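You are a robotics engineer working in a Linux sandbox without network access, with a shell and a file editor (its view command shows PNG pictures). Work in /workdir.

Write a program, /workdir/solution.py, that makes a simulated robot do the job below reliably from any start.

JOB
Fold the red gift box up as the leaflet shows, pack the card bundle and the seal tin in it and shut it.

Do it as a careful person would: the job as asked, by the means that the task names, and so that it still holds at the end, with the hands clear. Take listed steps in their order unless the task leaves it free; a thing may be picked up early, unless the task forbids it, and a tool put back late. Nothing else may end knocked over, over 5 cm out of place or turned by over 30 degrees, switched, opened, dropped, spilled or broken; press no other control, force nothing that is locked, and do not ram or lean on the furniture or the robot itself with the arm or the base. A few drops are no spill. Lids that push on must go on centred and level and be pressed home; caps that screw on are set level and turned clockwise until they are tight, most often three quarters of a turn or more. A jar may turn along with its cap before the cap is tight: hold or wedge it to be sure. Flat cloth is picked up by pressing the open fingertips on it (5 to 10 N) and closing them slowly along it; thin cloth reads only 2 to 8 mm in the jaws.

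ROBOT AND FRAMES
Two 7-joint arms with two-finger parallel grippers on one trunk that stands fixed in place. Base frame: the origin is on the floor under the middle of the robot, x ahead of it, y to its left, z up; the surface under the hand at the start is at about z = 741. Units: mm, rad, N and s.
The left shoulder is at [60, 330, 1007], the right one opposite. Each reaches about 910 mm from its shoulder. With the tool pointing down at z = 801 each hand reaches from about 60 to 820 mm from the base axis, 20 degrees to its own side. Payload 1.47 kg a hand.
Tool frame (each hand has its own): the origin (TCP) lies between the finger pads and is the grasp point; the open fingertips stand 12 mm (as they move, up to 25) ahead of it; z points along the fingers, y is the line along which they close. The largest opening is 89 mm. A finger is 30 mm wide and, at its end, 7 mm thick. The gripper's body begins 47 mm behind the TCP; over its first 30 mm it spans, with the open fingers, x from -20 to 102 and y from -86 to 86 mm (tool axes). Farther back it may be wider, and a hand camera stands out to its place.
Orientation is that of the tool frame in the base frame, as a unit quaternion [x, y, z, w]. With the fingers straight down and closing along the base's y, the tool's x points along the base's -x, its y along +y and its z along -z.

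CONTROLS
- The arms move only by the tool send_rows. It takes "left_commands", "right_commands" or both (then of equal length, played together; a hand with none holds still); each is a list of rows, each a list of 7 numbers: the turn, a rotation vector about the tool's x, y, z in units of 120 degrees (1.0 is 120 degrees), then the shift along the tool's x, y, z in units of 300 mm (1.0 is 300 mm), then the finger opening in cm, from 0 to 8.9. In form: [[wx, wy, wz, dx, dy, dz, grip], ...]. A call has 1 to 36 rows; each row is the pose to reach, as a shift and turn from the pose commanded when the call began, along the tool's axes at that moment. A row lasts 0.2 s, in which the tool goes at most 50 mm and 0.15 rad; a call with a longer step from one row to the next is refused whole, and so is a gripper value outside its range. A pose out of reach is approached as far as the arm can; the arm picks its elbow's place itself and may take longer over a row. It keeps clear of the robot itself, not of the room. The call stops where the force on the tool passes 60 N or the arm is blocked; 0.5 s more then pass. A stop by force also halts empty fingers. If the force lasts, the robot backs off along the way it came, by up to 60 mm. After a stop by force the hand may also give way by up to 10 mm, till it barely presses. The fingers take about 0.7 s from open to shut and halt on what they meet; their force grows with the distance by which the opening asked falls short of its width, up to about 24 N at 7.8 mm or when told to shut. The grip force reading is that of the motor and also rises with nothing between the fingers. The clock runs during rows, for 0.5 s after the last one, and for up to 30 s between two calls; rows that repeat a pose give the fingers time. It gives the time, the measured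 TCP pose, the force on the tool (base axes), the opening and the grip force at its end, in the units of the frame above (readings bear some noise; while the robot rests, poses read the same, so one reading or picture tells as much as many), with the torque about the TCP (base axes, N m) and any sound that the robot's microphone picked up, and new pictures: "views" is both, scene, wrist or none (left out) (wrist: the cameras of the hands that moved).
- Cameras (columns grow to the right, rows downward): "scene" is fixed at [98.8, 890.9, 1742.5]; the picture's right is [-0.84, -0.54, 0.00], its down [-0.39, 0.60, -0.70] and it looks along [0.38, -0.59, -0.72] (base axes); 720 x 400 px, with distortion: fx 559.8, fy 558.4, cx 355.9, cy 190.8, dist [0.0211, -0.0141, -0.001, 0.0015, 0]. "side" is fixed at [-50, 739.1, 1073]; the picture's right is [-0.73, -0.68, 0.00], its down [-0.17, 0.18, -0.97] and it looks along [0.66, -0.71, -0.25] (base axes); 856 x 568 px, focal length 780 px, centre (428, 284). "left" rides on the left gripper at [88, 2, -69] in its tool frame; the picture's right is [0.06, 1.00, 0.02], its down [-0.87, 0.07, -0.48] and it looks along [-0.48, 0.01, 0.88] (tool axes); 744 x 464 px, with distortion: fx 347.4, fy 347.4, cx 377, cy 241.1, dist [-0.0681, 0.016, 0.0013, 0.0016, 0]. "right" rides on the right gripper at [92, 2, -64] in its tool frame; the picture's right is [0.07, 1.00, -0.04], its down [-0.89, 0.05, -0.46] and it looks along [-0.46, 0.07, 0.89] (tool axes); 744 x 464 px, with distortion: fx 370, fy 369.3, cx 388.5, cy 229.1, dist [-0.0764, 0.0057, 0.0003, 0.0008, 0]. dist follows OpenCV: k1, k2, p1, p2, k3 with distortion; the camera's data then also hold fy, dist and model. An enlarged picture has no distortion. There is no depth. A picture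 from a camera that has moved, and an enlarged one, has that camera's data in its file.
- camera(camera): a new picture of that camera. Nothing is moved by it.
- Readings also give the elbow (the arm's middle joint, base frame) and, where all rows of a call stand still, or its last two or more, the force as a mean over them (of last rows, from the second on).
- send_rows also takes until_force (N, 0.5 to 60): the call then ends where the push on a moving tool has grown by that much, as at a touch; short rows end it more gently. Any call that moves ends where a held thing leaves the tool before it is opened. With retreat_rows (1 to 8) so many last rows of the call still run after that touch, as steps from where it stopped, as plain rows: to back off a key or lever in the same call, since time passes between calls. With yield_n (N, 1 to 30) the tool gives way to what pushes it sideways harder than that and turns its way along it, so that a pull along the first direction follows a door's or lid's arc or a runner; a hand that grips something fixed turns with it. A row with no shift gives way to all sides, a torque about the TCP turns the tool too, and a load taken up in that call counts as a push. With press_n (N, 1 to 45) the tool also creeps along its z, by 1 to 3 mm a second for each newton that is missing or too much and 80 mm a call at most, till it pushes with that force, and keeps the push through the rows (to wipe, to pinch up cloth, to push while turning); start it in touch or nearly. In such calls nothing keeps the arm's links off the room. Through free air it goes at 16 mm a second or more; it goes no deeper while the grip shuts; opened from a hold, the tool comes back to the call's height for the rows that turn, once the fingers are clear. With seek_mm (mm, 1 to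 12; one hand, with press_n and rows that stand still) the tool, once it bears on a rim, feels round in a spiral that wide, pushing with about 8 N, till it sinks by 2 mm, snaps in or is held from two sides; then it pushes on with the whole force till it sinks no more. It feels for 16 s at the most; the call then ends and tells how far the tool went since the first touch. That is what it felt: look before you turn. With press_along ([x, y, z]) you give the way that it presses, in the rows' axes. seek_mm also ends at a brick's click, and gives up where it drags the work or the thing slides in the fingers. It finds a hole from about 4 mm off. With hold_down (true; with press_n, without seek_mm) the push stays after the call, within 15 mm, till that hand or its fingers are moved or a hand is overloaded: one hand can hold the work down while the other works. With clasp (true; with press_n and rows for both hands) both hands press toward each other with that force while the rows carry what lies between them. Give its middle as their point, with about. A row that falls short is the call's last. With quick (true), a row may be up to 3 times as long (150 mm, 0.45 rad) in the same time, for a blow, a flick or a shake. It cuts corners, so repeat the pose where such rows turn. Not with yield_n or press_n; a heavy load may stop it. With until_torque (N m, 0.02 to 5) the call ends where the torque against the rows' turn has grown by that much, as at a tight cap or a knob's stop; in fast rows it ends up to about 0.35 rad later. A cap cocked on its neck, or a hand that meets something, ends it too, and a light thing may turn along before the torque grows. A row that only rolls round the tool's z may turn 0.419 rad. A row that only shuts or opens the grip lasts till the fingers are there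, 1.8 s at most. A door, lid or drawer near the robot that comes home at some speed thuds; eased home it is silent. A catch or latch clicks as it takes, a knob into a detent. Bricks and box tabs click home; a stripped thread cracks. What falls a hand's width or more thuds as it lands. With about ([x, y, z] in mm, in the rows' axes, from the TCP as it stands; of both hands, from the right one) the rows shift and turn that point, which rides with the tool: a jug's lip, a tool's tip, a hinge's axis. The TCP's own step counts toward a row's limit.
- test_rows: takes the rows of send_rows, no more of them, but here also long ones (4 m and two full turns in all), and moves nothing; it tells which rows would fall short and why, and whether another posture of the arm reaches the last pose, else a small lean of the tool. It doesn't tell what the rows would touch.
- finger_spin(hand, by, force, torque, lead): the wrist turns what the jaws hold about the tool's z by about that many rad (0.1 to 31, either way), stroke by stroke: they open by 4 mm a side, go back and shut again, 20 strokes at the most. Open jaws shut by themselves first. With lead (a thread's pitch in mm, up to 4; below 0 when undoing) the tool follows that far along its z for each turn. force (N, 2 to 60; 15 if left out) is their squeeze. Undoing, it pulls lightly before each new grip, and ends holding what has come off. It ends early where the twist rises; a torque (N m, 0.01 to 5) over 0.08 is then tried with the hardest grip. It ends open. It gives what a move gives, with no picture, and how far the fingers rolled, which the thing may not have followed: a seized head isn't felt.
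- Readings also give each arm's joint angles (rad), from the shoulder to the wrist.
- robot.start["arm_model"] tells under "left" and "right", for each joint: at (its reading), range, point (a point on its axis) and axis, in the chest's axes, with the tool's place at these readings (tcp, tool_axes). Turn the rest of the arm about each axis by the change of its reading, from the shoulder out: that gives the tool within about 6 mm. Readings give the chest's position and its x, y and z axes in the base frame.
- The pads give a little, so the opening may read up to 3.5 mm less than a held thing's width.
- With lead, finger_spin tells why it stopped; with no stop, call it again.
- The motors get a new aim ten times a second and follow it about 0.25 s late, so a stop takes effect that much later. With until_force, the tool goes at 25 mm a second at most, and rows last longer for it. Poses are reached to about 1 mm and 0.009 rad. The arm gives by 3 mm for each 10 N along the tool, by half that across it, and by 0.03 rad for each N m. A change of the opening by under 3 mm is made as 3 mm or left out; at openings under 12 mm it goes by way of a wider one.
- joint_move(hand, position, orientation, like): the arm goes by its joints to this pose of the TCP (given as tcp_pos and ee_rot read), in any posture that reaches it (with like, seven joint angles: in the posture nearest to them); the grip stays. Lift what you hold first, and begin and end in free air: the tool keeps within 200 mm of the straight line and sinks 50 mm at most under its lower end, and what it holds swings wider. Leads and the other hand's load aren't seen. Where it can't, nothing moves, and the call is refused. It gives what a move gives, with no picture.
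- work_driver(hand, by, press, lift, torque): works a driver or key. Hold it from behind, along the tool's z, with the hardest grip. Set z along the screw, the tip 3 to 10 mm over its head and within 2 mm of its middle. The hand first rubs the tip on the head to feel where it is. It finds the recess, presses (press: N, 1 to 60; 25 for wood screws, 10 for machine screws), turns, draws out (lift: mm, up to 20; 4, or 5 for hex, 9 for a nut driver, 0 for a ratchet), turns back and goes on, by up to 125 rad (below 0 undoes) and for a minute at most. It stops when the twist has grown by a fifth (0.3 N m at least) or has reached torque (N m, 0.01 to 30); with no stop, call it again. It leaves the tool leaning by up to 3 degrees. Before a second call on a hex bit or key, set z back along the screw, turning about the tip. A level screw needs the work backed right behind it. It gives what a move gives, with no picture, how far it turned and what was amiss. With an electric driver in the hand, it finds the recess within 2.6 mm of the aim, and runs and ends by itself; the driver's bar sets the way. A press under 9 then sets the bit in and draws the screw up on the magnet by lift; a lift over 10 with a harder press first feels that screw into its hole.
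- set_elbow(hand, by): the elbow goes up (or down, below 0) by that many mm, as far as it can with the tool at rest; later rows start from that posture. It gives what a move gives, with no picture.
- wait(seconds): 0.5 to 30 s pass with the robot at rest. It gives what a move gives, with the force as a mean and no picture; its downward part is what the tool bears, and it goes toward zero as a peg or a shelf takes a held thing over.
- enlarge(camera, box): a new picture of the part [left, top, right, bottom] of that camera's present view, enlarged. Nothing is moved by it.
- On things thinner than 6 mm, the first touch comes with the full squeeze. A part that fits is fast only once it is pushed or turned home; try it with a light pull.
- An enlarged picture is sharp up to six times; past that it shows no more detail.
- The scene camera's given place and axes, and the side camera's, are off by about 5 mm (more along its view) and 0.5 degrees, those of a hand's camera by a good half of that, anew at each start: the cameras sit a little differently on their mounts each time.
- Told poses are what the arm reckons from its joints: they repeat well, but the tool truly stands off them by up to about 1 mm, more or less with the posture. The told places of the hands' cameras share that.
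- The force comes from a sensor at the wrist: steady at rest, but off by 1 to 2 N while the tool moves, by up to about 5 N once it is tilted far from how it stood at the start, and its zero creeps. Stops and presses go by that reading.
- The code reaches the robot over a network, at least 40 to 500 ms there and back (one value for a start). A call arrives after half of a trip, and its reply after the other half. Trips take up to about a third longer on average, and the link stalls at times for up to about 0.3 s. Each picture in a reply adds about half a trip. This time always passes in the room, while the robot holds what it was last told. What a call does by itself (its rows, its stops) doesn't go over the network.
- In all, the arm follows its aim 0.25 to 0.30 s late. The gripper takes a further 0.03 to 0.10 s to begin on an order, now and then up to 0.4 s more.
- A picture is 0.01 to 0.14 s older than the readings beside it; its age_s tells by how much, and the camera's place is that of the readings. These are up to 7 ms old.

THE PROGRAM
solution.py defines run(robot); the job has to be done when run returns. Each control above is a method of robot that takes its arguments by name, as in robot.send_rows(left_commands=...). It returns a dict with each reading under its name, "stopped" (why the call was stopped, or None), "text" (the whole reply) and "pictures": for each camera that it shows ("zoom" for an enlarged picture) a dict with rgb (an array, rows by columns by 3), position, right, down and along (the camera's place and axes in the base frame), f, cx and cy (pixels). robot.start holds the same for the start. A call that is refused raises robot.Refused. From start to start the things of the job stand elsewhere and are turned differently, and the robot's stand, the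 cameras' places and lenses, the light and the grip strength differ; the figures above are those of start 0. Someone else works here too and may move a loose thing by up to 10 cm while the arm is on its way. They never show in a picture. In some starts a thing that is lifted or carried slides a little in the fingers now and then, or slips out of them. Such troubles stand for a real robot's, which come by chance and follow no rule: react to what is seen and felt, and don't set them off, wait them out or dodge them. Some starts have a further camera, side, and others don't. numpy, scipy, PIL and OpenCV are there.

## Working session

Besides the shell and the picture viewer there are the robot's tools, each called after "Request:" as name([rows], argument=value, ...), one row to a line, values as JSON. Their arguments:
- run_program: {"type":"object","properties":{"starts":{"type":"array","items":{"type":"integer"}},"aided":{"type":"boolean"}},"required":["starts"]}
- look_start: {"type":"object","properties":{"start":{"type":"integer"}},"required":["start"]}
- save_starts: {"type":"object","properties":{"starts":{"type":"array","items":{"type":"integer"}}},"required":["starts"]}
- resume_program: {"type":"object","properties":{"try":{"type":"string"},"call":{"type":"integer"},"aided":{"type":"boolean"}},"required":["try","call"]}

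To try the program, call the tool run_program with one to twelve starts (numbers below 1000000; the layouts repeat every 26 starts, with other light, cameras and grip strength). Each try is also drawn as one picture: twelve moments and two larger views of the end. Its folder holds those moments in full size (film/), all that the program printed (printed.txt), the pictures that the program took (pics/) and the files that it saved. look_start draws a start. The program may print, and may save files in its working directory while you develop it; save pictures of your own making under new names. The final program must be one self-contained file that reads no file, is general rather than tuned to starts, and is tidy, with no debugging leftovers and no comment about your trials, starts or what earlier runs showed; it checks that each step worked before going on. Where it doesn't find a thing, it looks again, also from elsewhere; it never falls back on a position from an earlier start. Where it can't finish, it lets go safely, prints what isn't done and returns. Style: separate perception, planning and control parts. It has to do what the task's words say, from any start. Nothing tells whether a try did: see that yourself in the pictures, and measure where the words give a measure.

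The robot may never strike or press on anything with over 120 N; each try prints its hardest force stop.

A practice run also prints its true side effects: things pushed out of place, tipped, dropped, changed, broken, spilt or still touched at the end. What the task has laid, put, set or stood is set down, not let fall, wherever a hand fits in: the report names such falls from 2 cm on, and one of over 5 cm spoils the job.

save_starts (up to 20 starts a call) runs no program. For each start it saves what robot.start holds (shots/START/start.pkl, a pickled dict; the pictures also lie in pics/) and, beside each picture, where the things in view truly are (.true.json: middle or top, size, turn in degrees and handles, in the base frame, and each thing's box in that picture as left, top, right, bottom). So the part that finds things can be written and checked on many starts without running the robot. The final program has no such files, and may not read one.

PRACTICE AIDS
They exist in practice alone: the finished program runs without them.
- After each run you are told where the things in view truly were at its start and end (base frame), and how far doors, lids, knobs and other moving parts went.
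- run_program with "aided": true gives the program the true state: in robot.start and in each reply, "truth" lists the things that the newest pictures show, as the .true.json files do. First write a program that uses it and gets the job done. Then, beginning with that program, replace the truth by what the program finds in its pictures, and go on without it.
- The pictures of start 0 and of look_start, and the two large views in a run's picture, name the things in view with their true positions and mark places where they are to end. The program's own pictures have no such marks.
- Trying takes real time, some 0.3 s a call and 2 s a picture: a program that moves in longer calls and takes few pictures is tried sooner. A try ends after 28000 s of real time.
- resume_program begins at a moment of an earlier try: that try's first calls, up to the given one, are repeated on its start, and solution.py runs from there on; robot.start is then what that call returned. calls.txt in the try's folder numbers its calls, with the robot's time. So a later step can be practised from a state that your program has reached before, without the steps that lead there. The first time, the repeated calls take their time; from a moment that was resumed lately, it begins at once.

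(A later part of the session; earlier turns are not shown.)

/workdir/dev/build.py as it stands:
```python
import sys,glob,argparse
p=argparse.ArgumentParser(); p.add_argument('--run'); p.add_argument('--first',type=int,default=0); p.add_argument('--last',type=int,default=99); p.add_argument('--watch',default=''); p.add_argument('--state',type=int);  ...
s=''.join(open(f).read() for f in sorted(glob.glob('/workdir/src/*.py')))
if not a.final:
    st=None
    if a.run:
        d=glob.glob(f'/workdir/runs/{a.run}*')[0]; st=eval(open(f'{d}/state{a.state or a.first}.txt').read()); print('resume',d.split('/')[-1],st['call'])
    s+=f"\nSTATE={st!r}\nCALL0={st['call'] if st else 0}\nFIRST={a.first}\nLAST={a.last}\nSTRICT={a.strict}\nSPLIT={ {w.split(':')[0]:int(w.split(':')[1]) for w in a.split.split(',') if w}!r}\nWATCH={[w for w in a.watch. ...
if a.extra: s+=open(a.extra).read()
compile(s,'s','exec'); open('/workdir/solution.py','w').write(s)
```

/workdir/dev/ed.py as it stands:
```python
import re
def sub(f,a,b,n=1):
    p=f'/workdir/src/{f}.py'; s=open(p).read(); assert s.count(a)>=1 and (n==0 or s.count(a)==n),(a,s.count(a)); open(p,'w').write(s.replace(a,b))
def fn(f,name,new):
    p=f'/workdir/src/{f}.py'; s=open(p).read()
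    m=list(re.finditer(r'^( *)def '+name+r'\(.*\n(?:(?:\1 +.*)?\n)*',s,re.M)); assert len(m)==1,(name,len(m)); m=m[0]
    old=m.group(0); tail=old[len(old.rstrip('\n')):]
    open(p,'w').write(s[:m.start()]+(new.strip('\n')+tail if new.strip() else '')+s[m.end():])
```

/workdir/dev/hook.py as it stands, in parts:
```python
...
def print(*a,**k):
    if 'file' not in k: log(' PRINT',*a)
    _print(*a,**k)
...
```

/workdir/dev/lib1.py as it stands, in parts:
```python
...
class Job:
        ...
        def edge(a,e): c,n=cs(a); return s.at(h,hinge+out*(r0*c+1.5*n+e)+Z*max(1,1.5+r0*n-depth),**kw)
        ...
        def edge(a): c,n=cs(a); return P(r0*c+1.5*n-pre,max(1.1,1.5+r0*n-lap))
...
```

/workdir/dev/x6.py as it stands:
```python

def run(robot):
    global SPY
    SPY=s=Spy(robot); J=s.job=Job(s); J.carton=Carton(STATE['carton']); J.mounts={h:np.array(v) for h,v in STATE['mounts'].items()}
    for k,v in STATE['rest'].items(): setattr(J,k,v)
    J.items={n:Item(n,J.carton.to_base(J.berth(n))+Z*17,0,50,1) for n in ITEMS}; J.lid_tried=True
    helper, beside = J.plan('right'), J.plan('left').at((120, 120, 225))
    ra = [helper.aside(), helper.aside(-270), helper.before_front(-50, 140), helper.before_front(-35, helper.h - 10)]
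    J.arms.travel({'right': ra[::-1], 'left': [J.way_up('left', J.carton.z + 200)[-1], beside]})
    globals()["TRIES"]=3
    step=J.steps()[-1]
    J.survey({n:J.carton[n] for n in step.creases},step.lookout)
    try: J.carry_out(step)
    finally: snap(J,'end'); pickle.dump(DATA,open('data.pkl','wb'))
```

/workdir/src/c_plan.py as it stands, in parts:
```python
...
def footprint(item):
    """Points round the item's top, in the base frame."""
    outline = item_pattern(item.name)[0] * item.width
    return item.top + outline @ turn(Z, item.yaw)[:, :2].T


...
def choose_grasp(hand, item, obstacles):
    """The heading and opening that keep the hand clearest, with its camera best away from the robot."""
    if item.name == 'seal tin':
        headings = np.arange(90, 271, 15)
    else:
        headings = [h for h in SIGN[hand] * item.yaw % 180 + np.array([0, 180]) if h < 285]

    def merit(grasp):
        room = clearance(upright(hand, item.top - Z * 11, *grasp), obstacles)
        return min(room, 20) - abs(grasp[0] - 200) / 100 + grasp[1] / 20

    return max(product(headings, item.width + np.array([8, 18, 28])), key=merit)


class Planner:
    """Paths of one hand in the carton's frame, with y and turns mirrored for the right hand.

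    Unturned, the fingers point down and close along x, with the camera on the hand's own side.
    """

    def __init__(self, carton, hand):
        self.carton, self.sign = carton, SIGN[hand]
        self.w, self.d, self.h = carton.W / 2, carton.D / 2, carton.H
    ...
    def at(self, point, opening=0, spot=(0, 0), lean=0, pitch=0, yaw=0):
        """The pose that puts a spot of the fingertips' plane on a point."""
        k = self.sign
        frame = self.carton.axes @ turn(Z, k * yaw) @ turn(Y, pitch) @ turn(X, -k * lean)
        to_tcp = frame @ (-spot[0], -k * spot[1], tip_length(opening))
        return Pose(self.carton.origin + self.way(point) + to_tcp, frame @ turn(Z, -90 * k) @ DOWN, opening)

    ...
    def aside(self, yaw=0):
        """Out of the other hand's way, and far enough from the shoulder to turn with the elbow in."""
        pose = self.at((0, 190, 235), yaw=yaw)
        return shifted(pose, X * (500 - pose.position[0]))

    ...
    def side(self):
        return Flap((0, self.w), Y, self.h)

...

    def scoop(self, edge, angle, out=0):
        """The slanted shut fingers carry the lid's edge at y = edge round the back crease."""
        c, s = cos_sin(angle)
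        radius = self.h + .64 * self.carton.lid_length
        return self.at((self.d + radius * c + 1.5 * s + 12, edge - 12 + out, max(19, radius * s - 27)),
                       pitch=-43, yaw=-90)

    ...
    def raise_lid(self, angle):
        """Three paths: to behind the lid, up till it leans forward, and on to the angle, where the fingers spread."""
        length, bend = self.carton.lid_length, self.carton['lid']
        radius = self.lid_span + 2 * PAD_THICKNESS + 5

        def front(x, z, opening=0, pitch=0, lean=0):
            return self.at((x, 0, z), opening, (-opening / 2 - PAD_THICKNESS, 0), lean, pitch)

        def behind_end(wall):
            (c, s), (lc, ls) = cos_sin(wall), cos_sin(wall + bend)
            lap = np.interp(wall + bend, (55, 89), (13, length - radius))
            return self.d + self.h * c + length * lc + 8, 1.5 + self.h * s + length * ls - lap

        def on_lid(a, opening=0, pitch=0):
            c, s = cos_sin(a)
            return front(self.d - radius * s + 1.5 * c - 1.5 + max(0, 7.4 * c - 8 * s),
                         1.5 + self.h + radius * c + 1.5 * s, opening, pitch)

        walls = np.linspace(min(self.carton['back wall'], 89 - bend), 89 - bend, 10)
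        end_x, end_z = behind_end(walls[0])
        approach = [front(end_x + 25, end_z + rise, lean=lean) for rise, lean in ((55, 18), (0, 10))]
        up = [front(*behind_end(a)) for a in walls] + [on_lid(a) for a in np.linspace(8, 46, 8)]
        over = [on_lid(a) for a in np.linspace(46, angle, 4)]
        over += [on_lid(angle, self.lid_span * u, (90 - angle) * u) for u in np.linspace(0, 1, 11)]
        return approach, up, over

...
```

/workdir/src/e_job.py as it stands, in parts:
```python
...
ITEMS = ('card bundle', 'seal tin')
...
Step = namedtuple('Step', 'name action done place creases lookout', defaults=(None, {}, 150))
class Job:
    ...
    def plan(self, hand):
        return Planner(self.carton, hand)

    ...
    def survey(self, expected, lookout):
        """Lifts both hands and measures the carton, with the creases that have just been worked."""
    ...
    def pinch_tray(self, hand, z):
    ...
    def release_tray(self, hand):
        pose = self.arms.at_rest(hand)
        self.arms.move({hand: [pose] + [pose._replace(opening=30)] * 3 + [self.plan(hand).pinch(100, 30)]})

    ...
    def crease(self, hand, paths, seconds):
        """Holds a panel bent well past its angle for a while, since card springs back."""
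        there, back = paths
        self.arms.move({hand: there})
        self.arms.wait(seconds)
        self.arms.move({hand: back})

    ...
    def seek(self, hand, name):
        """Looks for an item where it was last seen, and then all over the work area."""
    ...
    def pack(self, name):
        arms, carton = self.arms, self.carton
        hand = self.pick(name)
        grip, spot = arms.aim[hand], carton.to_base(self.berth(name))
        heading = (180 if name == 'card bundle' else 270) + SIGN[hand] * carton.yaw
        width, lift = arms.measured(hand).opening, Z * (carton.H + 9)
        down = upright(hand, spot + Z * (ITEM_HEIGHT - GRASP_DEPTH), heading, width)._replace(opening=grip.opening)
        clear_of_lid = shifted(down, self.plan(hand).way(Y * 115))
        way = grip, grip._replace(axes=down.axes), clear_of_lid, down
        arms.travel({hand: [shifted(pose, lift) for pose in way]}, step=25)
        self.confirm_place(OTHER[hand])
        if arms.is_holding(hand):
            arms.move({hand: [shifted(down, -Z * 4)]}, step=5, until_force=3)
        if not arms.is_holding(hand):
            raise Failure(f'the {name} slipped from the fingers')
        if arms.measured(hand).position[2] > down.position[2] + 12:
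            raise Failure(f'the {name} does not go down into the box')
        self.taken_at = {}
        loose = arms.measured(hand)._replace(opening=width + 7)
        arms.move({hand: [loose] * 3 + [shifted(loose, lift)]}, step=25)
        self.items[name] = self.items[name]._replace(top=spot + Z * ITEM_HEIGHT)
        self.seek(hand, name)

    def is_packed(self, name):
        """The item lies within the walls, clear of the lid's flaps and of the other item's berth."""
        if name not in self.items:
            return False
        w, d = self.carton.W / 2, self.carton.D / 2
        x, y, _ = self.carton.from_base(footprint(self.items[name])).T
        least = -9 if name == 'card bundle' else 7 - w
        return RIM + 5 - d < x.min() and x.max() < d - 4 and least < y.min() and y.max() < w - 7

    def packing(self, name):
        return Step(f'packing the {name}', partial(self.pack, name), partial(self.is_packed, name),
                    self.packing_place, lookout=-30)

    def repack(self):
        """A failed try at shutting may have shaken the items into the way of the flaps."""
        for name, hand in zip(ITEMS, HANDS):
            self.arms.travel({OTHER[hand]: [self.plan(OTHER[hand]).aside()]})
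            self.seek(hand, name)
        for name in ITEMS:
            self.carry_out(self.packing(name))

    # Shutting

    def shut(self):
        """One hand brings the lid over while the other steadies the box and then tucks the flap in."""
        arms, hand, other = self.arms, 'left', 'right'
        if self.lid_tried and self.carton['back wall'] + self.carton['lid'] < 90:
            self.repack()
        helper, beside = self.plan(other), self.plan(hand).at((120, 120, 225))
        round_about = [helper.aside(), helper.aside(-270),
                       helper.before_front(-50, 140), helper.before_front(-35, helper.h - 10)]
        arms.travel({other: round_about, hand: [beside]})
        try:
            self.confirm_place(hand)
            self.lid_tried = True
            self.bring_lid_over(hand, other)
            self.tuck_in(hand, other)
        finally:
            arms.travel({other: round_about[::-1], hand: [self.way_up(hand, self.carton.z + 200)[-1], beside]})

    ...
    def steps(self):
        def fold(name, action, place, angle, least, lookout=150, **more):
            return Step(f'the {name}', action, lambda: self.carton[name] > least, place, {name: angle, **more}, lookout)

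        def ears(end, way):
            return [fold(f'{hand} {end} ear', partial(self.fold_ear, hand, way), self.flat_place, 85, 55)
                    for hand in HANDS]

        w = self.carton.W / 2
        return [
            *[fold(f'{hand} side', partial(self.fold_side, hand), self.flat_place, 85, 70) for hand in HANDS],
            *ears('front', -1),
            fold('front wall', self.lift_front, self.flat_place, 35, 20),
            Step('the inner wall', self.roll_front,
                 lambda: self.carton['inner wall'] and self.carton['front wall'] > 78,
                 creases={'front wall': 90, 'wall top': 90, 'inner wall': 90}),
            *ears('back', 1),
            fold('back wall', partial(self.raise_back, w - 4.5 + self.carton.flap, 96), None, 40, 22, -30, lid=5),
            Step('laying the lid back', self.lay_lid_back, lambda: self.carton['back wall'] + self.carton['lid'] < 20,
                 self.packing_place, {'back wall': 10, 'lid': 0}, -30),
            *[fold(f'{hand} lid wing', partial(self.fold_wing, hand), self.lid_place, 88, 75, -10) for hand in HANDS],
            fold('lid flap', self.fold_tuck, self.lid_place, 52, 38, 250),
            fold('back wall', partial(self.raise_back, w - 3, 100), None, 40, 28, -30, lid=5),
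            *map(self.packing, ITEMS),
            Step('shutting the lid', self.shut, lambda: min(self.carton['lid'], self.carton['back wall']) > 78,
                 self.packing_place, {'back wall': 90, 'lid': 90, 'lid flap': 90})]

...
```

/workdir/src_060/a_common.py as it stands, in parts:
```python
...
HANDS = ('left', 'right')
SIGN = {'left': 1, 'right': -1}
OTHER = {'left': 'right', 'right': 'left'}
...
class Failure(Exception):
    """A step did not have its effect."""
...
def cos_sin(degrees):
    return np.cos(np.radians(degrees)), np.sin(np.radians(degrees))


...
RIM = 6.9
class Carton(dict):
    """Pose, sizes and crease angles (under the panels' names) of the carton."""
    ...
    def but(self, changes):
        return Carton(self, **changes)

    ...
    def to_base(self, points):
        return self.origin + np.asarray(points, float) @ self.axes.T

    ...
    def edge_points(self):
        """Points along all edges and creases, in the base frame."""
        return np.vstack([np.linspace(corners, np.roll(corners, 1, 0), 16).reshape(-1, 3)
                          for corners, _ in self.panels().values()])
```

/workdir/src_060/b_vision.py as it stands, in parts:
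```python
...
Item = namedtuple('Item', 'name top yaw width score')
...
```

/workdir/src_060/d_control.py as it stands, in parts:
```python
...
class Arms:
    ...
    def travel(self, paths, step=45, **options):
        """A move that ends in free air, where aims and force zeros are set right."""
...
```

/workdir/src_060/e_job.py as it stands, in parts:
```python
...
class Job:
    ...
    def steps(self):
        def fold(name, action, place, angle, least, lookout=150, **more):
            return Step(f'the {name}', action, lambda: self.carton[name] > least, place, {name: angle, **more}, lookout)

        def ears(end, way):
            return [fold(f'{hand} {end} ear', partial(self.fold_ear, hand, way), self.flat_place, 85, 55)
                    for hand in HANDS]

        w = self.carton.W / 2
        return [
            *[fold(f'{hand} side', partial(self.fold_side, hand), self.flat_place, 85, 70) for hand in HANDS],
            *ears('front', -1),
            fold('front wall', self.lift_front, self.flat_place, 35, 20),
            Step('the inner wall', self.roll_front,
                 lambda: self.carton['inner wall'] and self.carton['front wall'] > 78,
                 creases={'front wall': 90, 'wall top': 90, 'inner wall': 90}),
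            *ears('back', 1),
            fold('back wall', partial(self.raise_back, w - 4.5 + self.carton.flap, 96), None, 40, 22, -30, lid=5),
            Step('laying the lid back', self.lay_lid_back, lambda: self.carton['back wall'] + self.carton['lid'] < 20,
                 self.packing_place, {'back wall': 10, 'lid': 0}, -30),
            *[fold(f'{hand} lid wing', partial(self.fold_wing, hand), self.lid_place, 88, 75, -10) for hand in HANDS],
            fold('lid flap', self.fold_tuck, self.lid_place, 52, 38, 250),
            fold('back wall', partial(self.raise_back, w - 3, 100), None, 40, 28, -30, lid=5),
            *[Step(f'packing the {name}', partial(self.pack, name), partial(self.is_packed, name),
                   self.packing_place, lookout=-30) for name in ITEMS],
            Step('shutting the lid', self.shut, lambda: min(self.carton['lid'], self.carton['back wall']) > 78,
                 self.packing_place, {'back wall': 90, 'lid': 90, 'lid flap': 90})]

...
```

```bash
cd /workdir && grep -v 'survey+4\|seek+8\|pick+5\|pick+9\|^  i\|^  !' $(ls -d runs/*_start137 | tail -1)/log.txt | cut -c1-110 | head -50
```

```text
  . 270 run+7 r[  65.1 -188.8  234.7] F[ 0.5 -0.7  0.6] w0 l[119.9 120.6 225.5] F[ 0.3 -0.3 -0.1] w0
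 S 273 share 0.85 box[424.2  -4.9   0.4] err[ 5.2 -0.9 -0.6] wt=90(90) bw=44(48) l=28(24) lf=56(53) ls=92(90) 
  . 274 repack+3 r[  74.2 -191.4  235.7] F[ 0.2  0.3 -0.3] w0
  . 277 repack+3 l[ 77.1 190.3 234.3] F[-0.1 -0.1  0.1] w0
  > 285 pick+14 l[-13.4  38.1  42.9] F[-4.   0.5 17.4] w61
  > 286 pick+15 l[-13.1  38.2  43.1] F[  3.2  -0.2 -14. ] w60
 PRINT Packing the card bundle: the fingers do not get round the card bundle
 S 289 share 0.95 box[421.3  -5.5   0.9] err[ 0.3 -0.5 -0.1] fw=89(86) iw=90(90)
 bring 435 0
  . 290 pinch_tray+2 l[-62.1   0.6  65.2] F[ 0.1 -0.5  0.1] w30 r[140.3 -73.9 224.8] F[-0.6  0.3  0.4] w0
  > 292 pinch_tray+5 l[-62.    0.6  25. ] F[-0.4  0.6  0.6] w10
  > 293 bring_to+5 l[-61.    0.8  25. ] F[-0.3  0.5  0.2] w10
  > 294 release_tray+2 l[-61.4   0.9 100.5] F[-0.3  0.7  0.2] w30
 S 297 share 0.94 box[436.9   1.5  -0. ] err[ 0.9  0.5 -0. ]
  > 303 pick+14 l[-6.8 38.2 42.8] F[-1.3  0.  15.9] w61
  > 304 pick+15 l[-7.  39.5 42.7] F[  0.9   1.6 -12.2] w60
 PRINT Packing the card bundle: the fingers do not get round the card bundle
 S 307 share 0.96 box[438.1  -0.5   0.4] err[ 0.1 -0.5  0.4]
 PRINT Shutting the lid: packing the card bundle does not succeed
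 S 310 share 0.89 box[436.4   0.1   0.1] err[-1.6  0.1  0.1]
  . 311 repack+3 r[  63.5 -190.7  235.5] F[ 0.3 -0.1 -0.3] w0
  . 314 repack+3 l[ 64.3 190.4 235.1] F[-0.1  0.1  0.3] w0
  > 322 pick+14 l[-5.  36.8 43.1] F[-2.3  0.5 16.3] w61
  > 323 pick+15 l[-5.2 37.6 43. ] F[  1.4   0.4 -12.6] w60
 PRINT Packing the card bundle: the fingers do not get round the card bundle
 S 326 share 0.97 box[439.8  -1.7   0.5] err[ 0.8 -0.7  0.5]
  > 332 pick+14 l[-7.1 38.5 42.7] F[-3.   0.5 15.6] w61
  > 333 pick+15 l[-7.1 39.  42.8] F[  2.8  -0.5 -12.8] w60
 PRINT Packing the card bundle: the fingers do not get round the card bundle
 S 336 share 0.93 box[441.1  -1.5   0.3] err[0.1 0.5 0.3]
  > 342 pick+14 l[-7.2 38.2 42.9] F[-1.7 -0.3 14.5] w61
  > 343 pick+15 l[-7.1 38.4 43. ] F[  1.7   0.  -11.3] w60
 PRINT Packing the card bundle: the fingers do not get round the card bundle
 S 346 share 0.93 box[442.7  -1.8   0.6] err[ 0.7 -0.8 -0.4]
 PRINT Shutting the lid: packing the card bundle does not succeed
 S 349 share 0.86 box[441.4  -1.4   0.3] err[-0.6 -0.4 -0.7]
  . 350 repack+3 r[  57.3 -190.6  234.9] F[ 0.4 -0.1 -0.3] w0
  . 353 repack+3 l[ 59.6 188.8 234.8] F[0.2 0.1 0.4] w0
  > 361 pick+14 l[-7.6 37.5 42.7] F[-3.7  0.1 16.5] w61
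  > 362 pick+15 l[-7.5 37.7 42.7] F[  3.   -0.2 -13.4] w60
 PRINT Packing the card bundle: the fingers do not get round the card bundle
 S 365 share 0.95 box[443.8  -2.1   0.8] err[ 0.8 -0.1 -0.2]
  > 371 pick+14 l[-8.3 39.9 42.7] F[-2.4  1.2 15.3] w61
  > 372 pick+15 l[-8.3 39.9 42.7] F[  1.6  -0.4 -12.1] w60
 PRINT Packing the card bundle: the fingers do not get round the card bundle
 S 375 share 0.93 box[445.2  -2.7   0.7] err[ 0.2 -0.7  0.7]
  > 381 pick+14 l[-6.9 38.3 42.8] F[-1.1 -0.3 15. ] w61
  > 382 pick+15 l[-7.2 38.6 43. ] F[  1.6  -0.3 -13.1] w60
 PRINT Packing the card bundle: the fingers do not get round the card bundle
 S 385 share 0.97 box[446.7  -3.    0.7] err[0.7 0.  0.7]
```

```bash
cd /workdir && python - <<'E'
import sys; sys.path.insert(0,'dev')
from ed import *
sub('c_plan','headings = np.arange(90, 271, 15)','headings = [0, *range(90, 271, 15)]')
sub('c_plan','SIGN[hand] * item.yaw % 180 + np.array([0, 180]) if h < 285]','SIGN[hand] * item.yaw % 180 + np.array([-180, 0, 180]) if -20 < h < 285]')
sub('e_job','''        heading = (180 if name == 'card bundle' else 270) + SIGN[hand] * carton.yaw
''','''        # A lid that has been bent stands too steep for the camera to go on its side.
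        lengthwise = 0 if self.lid_tried else 180
        heading = (lengthwise if name == 'card bundle' else 270) + SIGN[hand] * carton.yaw
''')
import numpy as np,glob
exec(''.join(open(f).read() for f in sorted(glob.glob('/workdir/src/*.py'))))
st=eval(open('runs/060_start137/state17.txt').read())
for bw,l in ((44,27),(42,24),(44,20)):
  c=Carton(st['carton']).but({'back wall':bw,'lid':l})
  b=Item('card bundle',c.to_base((-10,40,20)),-.5,52,1); t=Item('seal tin',c.to_base((-33,-38,20)),0,55,1)
  print(choose_grasp('left',b,np.vstack([c.edge_points(),footprint(t)])),choose_grasp('right',t,np.vstack([c.edge_points(),footprint(b)])))
E
sed -i 's/"TRIES"\]=3/"TRIES"]=2/' dev/x6.py; python dev/build.py --run 060_start137 --first 17 --last 17 --strict 0 --extra dev/x6.py
```

```text
(np.float64(179.5), np.int64(60)) (270, np.int64(83))
(np.float64(179.5), np.int64(60)) (270, np.int64(83))
(np.float64(179.5), np.int64(60)) (270, np.int64(83))
resume 060_start137 268
```

```bash
cd /workdir && python - <<'E'
import sys; sys.path.insert(0,'dev')
from ed import *
old=open('src_060/c_plan.py').read(); s=open('src/c_plan.py').read()
s=old[:old.index('class Planner')]+s[s.index('class Planner'):]
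open('src/c_plan.py','w').write(s)
sub('c_plan','''    def scoop(self''','''    def tilt_tray(self, z, angle):
        """The pinched front wall goes up round the bottom's back edge."""
        (c, s), x = cos_sin(angle), RIM / 2 - 2 * self.d
        return self.at((self.d + x * c + z * s, 0, z * c - x * s + 1), pitch=angle)

    def scoop(self''')
sub('e_job','''        # A lid that has been bent stands too steep for the camera to go on its side.
        lengthwise = 0 if self.lid_tried else 180
        heading = (lengthwise if''','''        heading = (180 if''')
s=open('src/e_job.py').read()
a=s.index('    def packing(self, name):'); b=s.index('    # Shutting')
s=s[:a]+'''    def settle_items(self):
        """A failed try at shutting may shake the items into the tuck flap's way; a tilt slides them back."""
        for angle in (36, 42, None):
            for name, hand in zip(ITEMS, HANDS):
                self.arms.travel({OTHER[hand]: [self.plan(OTHER[hand]).aside()]})
                self.seek(hand, name)
            if all(map(self.is_packed, ITEMS)):
                return
            if not angle:
                raise Failure('the items lie in the way of the flaps')
            self.pinch_tray('left', 25)
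            path = [self.plan('left').tilt_tray(25, a) for a in np.linspace(0, angle, 14)]
            self.crease('left', (path, path[::-1]), 1)
            self.release_tray('left')
            self.survey({}, -30)

'''+s[b:]
open('src/e_job.py','w').write(s)
sub('e_job','self.repack()','self.settle_items()')
sub('e_job','''            *map(self.packing, ITEMS),
''','''            *[Step(f'packing the {name}', partial(self.pack, name), partial(self.is_packed, name),
                   self.packing_place, lookout=-30) for name in ITEMS],
''')
sub('e_job','x.max() < d - 4','x.max() < d')
E
diff src_060/c_plan.py src/c_plan.py | grep -c '^[<>]'; python dev/build.py --run 060_start137 --first 17 --last 17 --strict 0 --extra dev/x6.py
```

```text
20
resume 060_start137 268
```

Request:
resume_program(try="060_start137", call=267, aided=true)

```text
start 137: the program ran to its end; ended at 789 s after 55 calls; force stops 1, the hardest at 70 N; side effects: none; picture: runs/072_start137/film.png
truly, at the start (base frame, mm): red gift box middle [516.0, -67.0, 747.0], turned -110.0 degrees; card bundle middle [530.0, 267.0, 755.0], turned -38.0 degrees; red gift box inside top [518.0, -68.0, 749.0], turned -110.0 degrees; seal tin middle [475.0, -246.0, 755.0], turned -116.0 degrees; red gift box left front ear middle [467.0, 67.0, 747.0], turned to -0.0 degrees (shut 90.0, open 0.0); red gift box right side middle [478.0, -169.0, 747.0], turned to -0.0 degrees (shut 90.0, open 0.0); red gift box right front ear middle [392.0, -137.0, 747.0], turned to -0.0 degrees (shut 90.0, open 0.0); red gift box right back ear middle [563.0, -200.0, 747.0], turned to 0.0 degrees (shut 90.0, open 0.0); red gift box front wall middle [431.0, -36.0, 747.0], turned to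 -0.0 degrees (shut 90.0, open 0.0); red gift box left side middle [553.0, 35.0, 747.0], turned to -0.0 degrees (shut 90.0, open 0.0); red gift box wall top middle [404.0, -26.0, 747.0], turned to -0.0 degrees (shut 90.0, open 0.0); red gift box inner wall middle [378.0, -16.0, 747.0], turned to -0.0 degrees (shut 90.0, open 0.0); red gift box back wall middle [601.0, -98.0, 747.0], turned to -0.0 degrees (shut 90.0, open 0.0); stamp cleaner bottle middle [711.0, 351.0, 858.0], turned -76.0 degrees; red gift box right lid wing middle [650.0, -220.0, 747.0], turned to 0.0 degrees (shut 90.0, open 0.0); red gift box left back ear middle [638.0, 4.0, 747.0], turned to 0.0 degrees (shut 90.0, open 0.0)
truly, at the end (base frame, mm): red gift box middle [421.0, -5.0, 747.0], turned -89.0 degrees; red gift box right back ear middle [484.0, -59.0, 772.0], turned to 89.5 degrees (shut 90.0, open 0.0); red gift box left back ear middle [483.0, 51.0, 772.0], turned to 89.5 degrees (shut 90.0, open 0.0); red gift box back wall middle [488.0, -4.0, 773.0], turned to 87.5 degrees (shut 90.0, open 0.0); red gift box lid middle [428.0, -5.0, 797.0], turned to 92.8 degrees (shut 90.0, open 0.0); red gift box right lid wing middle [427.0, -84.0, 779.0], turned to 89.6 degrees (shut 90.0, open 0.0); red gift box left lid wing middle [425.0, 74.0, 779.0], turned to 90.3 degrees (shut 90.0, open 0.0); red gift box right side middle [422.0, -88.0, 773.0], turned to 91.1 degrees (shut 90.0, open 0.0); red gift box left side middle [420.0, 78.0, 773.0], turned to 91.5 degrees (shut 90.0, open 0.0); red gift box wall top middle [359.0, -6.0, 798.0], turned to 88.3 degrees (shut 90.0, open 0.0); red gift box lid flap middle [367.0, -5.0, 776.0], turned to 86.9 degrees (shut 90.0, open 0.0);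 red gift box left front ear middle [359.0, 47.0, 772.0], turned to 89.6 degrees (shut 90.0, open 0.0); red gift box inner wall middle [363.0, -6.0, 773.0], turned to 90.9 degrees (shut 90.0, open 0.0); red gift box front wall middle [356.0, -6.0, 773.0], turned to 89.4 degrees (shut 90.0, open 0.0); stamp cleaner bottle middle [711.0, 351.0, 858.0], turned -76.0 degrees; leaflet middle [912.0, -162.0, 879.0], turned -98.0 degrees
truly, parts that move: red gift box left front ear turns from 90 (shut) to 0 (open) degrees: -0 at the start, -0 to 89.6 on the way, 89.6 at the end; red gift box right side turns from 90 (shut) to 0 (open) degrees: -0 at the start, -0 to 91.5 on the way, 91.1 at the end; red gift box right front ear turns from 90 (shut) to 0 (open) degrees: -0 at the start, -0 to 89.6 on the way, 89.6 at the end; red gift box right back ear turns from 90 (shut) to 0 (open) degrees: 0 at the start, 0 to 90.5 on the way, 89.5 at the end; red gift box front wall turns from 90 (shut) to 0 (open) degrees: -0 at the start, -0 to 89.5 on the way, 89.4 at the end; red gift box left side turns from 90 (shut) to 0 (open) degrees: -0 at the start, -0 to 91.5 on the way, 91.5 at the end; red gift box wall top turns from 90 (shut) to 0 (open) degrees: -0 at the start, -0 to 89.6 on the way, 88.3 at the end; red gift box inner wall turns from 90 (shut) to 0 (open) degrees: -0 at the start, -0 to 90.9 on the way, 90.9 at the end
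```

```bash
cd /workdir && grep -v 'survey+4\|seek+8\|settle_items+4\|pinch_tray+2' $(ls -d runs/*_start137 | tail -1)/log.txt | sed 's/array//' | cut -c1-110 | head -44
```

```text
  . 270 run+7 r[  65.1 -188.8  234.7] F[ 0.5 -0.7  0.6] w0 l[119.9 120.6 225.5] F[ 0.3 -0.3 -0.1] w0
 S 273 share 0.85 box[424.   -4.9   0.4] err[ 5.  -0.9 -0.6] fw=89(82) wt=90(90) iw=90(90) bw=44(48) l=28(24) 
  i card bundle (([408.4,  35.5, 765.8]), 0, 52.0, 1.33) ([408.0, 35.0, 758.0], 1.0, 52.0)
  i seal tin (([386.5, -43.1, 765.8]), 7, 56.0, 0.98) ([387.0, -43.0, 758.0], 152.0, 49.0)
  > 282 pinch_tray+5 l[-61.8  -0.6  24.8] F[0.  0.2 0.5] w10
  ! 283 left hand out of reach, approached as far as the arm can: row 11 (row 11: the arm would meet the other
  ! 284 left hand out of reach, approached as far as the arm can: row 1 (row 1: the arm would meet the other a
  ! 285 left hand out of reach, approached as far as the arm can: row 1 (row 1: the arm would meet the other a
  ! 286 left hand out of reach, approached as far as the arm can: row 1 (row 1: the arm would meet the other a
  > 286 settle_items+12 l[-37.8   0.3  79.5] F[ 0.   0.  -1.4] w10
  ! 288 left hand out of reach, approached as far as the arm can: row 1 (row 1: the arm would meet the other a
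  ! 289 left hand out of reach, approached as far as the arm can: row 1 (row 1: the arm would meet the other a
  > 290 settle_items+12 l[-62.   -0.2  25.2] F[ 0.2  0.1 -0.9] w10
  > 291 release_tray+2 l[-62.2   0.6 100.4] F[-0.1  0.1 -0.4] w30
 S 294 share 0.95 box[425.   -5.3   0.4] err[ 1.  -0.3  0.4] bw=41(43)
  i card bundle (([439.4,  31.5, 765.8]), 4, 52.0, 1.05) ([439.0, 31.0, 758.0], 3.0, 52.0)
  i seal tin (([462.5, -43.6, 765.8]), -1, 55.0, 1.09) ([462.0, -43.0, 758.0], 147.0, 49.0)
  . 302 shut+8 r[-113.1    1.    31.8] F[-0.4 -0.6  0.1] w76 l[119.6 119.4 224.9] F[-0.3  0.2  0. ] w0
  . 304 bring_lid_over+10 r[-68.8  -0.6  61.7] F[0.  0.4 0.5] w76 l[184.7  -0.5 129.6] F[ 0.2 -0.2 -0.2] w0
  > 305 bring_lid_over+11 r[-70.4  -0.3  49.5] F[-0.2 -0.4  8.8] w77
  > 306 push+1 l[  2.8   0.2 118.6] F[ 0.3 -0.1  0.6] w0
  > 307 bring_lid_over+13 r[-81.3  -0.2  31.5] F[ 0.1 -0.3 -0.6] w76
  > 308 push+1 l[20.1  0.5 76.2] F[ 0.  -0.1  1. ] w76
  > 309 tuck_in+8 l[20.   0.4 75.4] F[ 0.7 -1.1  3.7] w77
  > 310 tuck_in+9 r[-60.    0.2  74.5] F[-3.4 -0.2  0.7] w76
  > 311 tuck_in+12 l[17.2  0.8 67.6] F[ 2.6 -0.7  5.2] w77 r[-67.2  -0.1  57.1] F[-2.5  0.2 -1.1] w76
  > 312 tuck_in+13 r[-84.1  -0.   31.2] F[-2.4 -0.5 -0.5] w76
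  > 313 tuck_in+15 l[14.   0.4 52.4] F[0.4 1.4 5. ] w77
  > 315 tuck_in+17 l[14.2 -0.2 93.4] F[-0.1  0.   0. ] w76
  > 316 tuck_in+19 r[-83.1  -0.4  22.1] F[ 0.4 -0.6 -0.4] w76
  . 318 shut+15 r[  74.2 -190.3  235.3] F[ 0.5  0.3 -1. ] w0 l[120.4 119.8 224.8] F[-0.1  0.2 -0.1] w0
 S 321 share 0.95 box[420.8  -5.3   0.6] err[-0.2 -0.3 -0.4] bw=88(89) l=93(90) lf=87(90)
  # 323 box[420.8  -5.3   0.6] err[-0.2 -0.3 -0.4] lfe=90
```

```bash
cd /workdir && ls && wc -l src/*.py && grep -n "def settle_items" -A45 src/e_job.py
```

```text
dev
pics
runs
shots
solution.py
src
src_056
src_060
start0
  159 src/a_common.py
  301 src/b_vision.py
  274 src/c_plan.py
  172 src/d_control.py
  572 src/e_job.py
 1478 total
409:    def settle_items(self):
410-        """A failed try at shutting may shake the items into the tuck flap's way; a tilt slides them back."""
411-        for angle in (36, 42, None):
412-            for name, hand in zip(ITEMS, HANDS):
413-                self.arms.travel({OTHER[hand]: [self.plan(OTHER[hand]).aside()]})
414-                self.seek(hand, name)
415-            if all(map(self.is_packed, ITEMS)):
416-                return
417-            if not angle:
418-                raise Failure('the items lie in the way of the flaps')
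419-            self.pinch_tray('left', 25)
420-            path = [self.plan('left').tilt_tray(25, a) for a in np.linspace(0, angle, 14)]
421-            self.crease('left', (path, path[::-1]), 1)
422-            self.release_tray('left')
423-            self.survey({}, -30)
424-
425-    # Shutting
426-
427-    def shut(self):
428-        """One hand brings the lid over while the other steadies the box and then tucks the flap in."""
429-        arms, hand, other = self.arms, 'left', 'right'
430-        if self.lid_tried and self.carton['back wall'] + self.carton['lid'] < 90:
431-            self.settle_items()
432-        helper, beside = self.plan(other), self.plan(hand).at((120, 120, 225))
433-        round_about = [helper.aside(), helper.aside(-270),
434-                       helper.before_front(-50, 140), helper.before_front(-35, helper.h - 10)]
435-        arms.travel({other: round_about, hand: [beside]})
436-        try:
437-            self.confirm_place(hand)
438-            self.lid_tried = True
439-            self.bring_lid_over(hand, other)
440-            self.tuck_in(hand, other)
441-        finally:
442-            arms.travel({other: round_about[::-1], hand: [self.way_up(hand, self.carton.z + 200)[-1], beside]})
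443-
444-    def bring_lid_over(self, hand, other):
445-        """The rim is held down at first, as the push that bends the lid's crease could tip the box."""
446-        arms, plan, helper = self.arms, self.plan(hand), self.plan(other)
447-        approach, up, over = plan.raise_lid(plan.lid_angle(TUCK_GAP))
448-        rim = helper.on_front_edge(10)
449-
450-        def push(path):
451-            if arms.move({hand: path}, until_force=14):
452-                raise Failure('the lid is caught')
453-
454-        arms.travel({other: [helper.before_front(-25, plan.h + 25), shifted(rim, Z * 12)], hand: approach}, step=30)
```

```bash
cd /workdir && cat dev/build.py dev/k.sh dev/ed.py
```

```text
import sys,glob,argparse
p=argparse.ArgumentParser(); p.add_argument('--run'); p.add_argument('--first',type=int,default=0); p.add_argument('--last',type=int,default=99); p.add_argument('--watch',default=''); p.add_argument('--state',type=int); p.add_argument('--extra'); p.add_argument('--split',default=''); p.add_argument('--strict',type=int,default=1); p.add_argument('--final',action='store_true'); a=p.parse_args()
s=''.join(open(f).read() for f in sorted(glob.glob('/workdir/src/*.py')))
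if not a.final:
    st=None
    if a.run:
        d=glob.glob(f'/workdir/runs/{a.run}*')[0]; st=eval(open(f'{d}/state{a.state or a.first}.txt').read()); print('resume',d.split('/')[-1],st['call'])
    s+=f"\nSTATE={st!r}\nCALL0={st['call'] if st else 0}\nFIRST={a.first}\nLAST={a.last}\nSTRICT={a.strict}\nSPLIT={ {w.split(':')[0]:int(w.split(':')[1]) for w in a.split.split(',') if w}!r}\nWATCH={[w for w in a.watch.split(',') if w]!r}\n"+open('/workdir/dev/hook.py').read()
if a.extra: s+=open(a.extra).read()
compile(s,'s','exec'); open('/workdir/solution.py','w').write(s)
#!/bin/bash
# k.sh RUN: only the unusual events
for d in /workdir/runs/$1*; do echo "### $(basename $d) $(grep dims $d/log.txt | cut -c8-32) minshare $(grep -o 'share [0-9.]*' $d/log.txt | cut -c7- | sort | head -1) prises $(grep -c '> .*prise+14' $d/log.txt) rim $(grep -c 'lock_front+14' $d/log.txt)"; grep -E '^==|^  ! |PRINT|RETRY|EXC|END|^ bring' $d/log.txt | grep -v 'as much as was asked\|heard: click' | sed 's/hand out of reach, approached as far as the arm can//' | awk '/^==/{s=$2;next}/^ bring/{printf "[%s%s] ",s,$0;next}{print s": "substr($0,1,130)}'; done
import re
def sub(f,a,b,n=1):
    p=f'/workdir/src/{f}.py'; s=open(p).read(); assert s.count(a)>=1 and (n==0 or s.count(a)==n),(a,s.count(a)); open(p,'w').write(s.replace(a,b))
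def fn(f,name,new):
    p=f'/workdir/src/{f}.py'; s=open(p).read()
    m=list(re.finditer(r'^( *)def '+name+r'\(.*\n(?:(?:\1 +.*)?\n)*',s,re.M)); assert len(m)==1,(name,len(m)); m=m[0]
    old=m.group(0); tail=old[len(old.rstrip('\n')):]
    open(p,'w').write(s[:m.start()]+(new.strip('\n')+tail if new.strip() else '')+s[m.end():])
```

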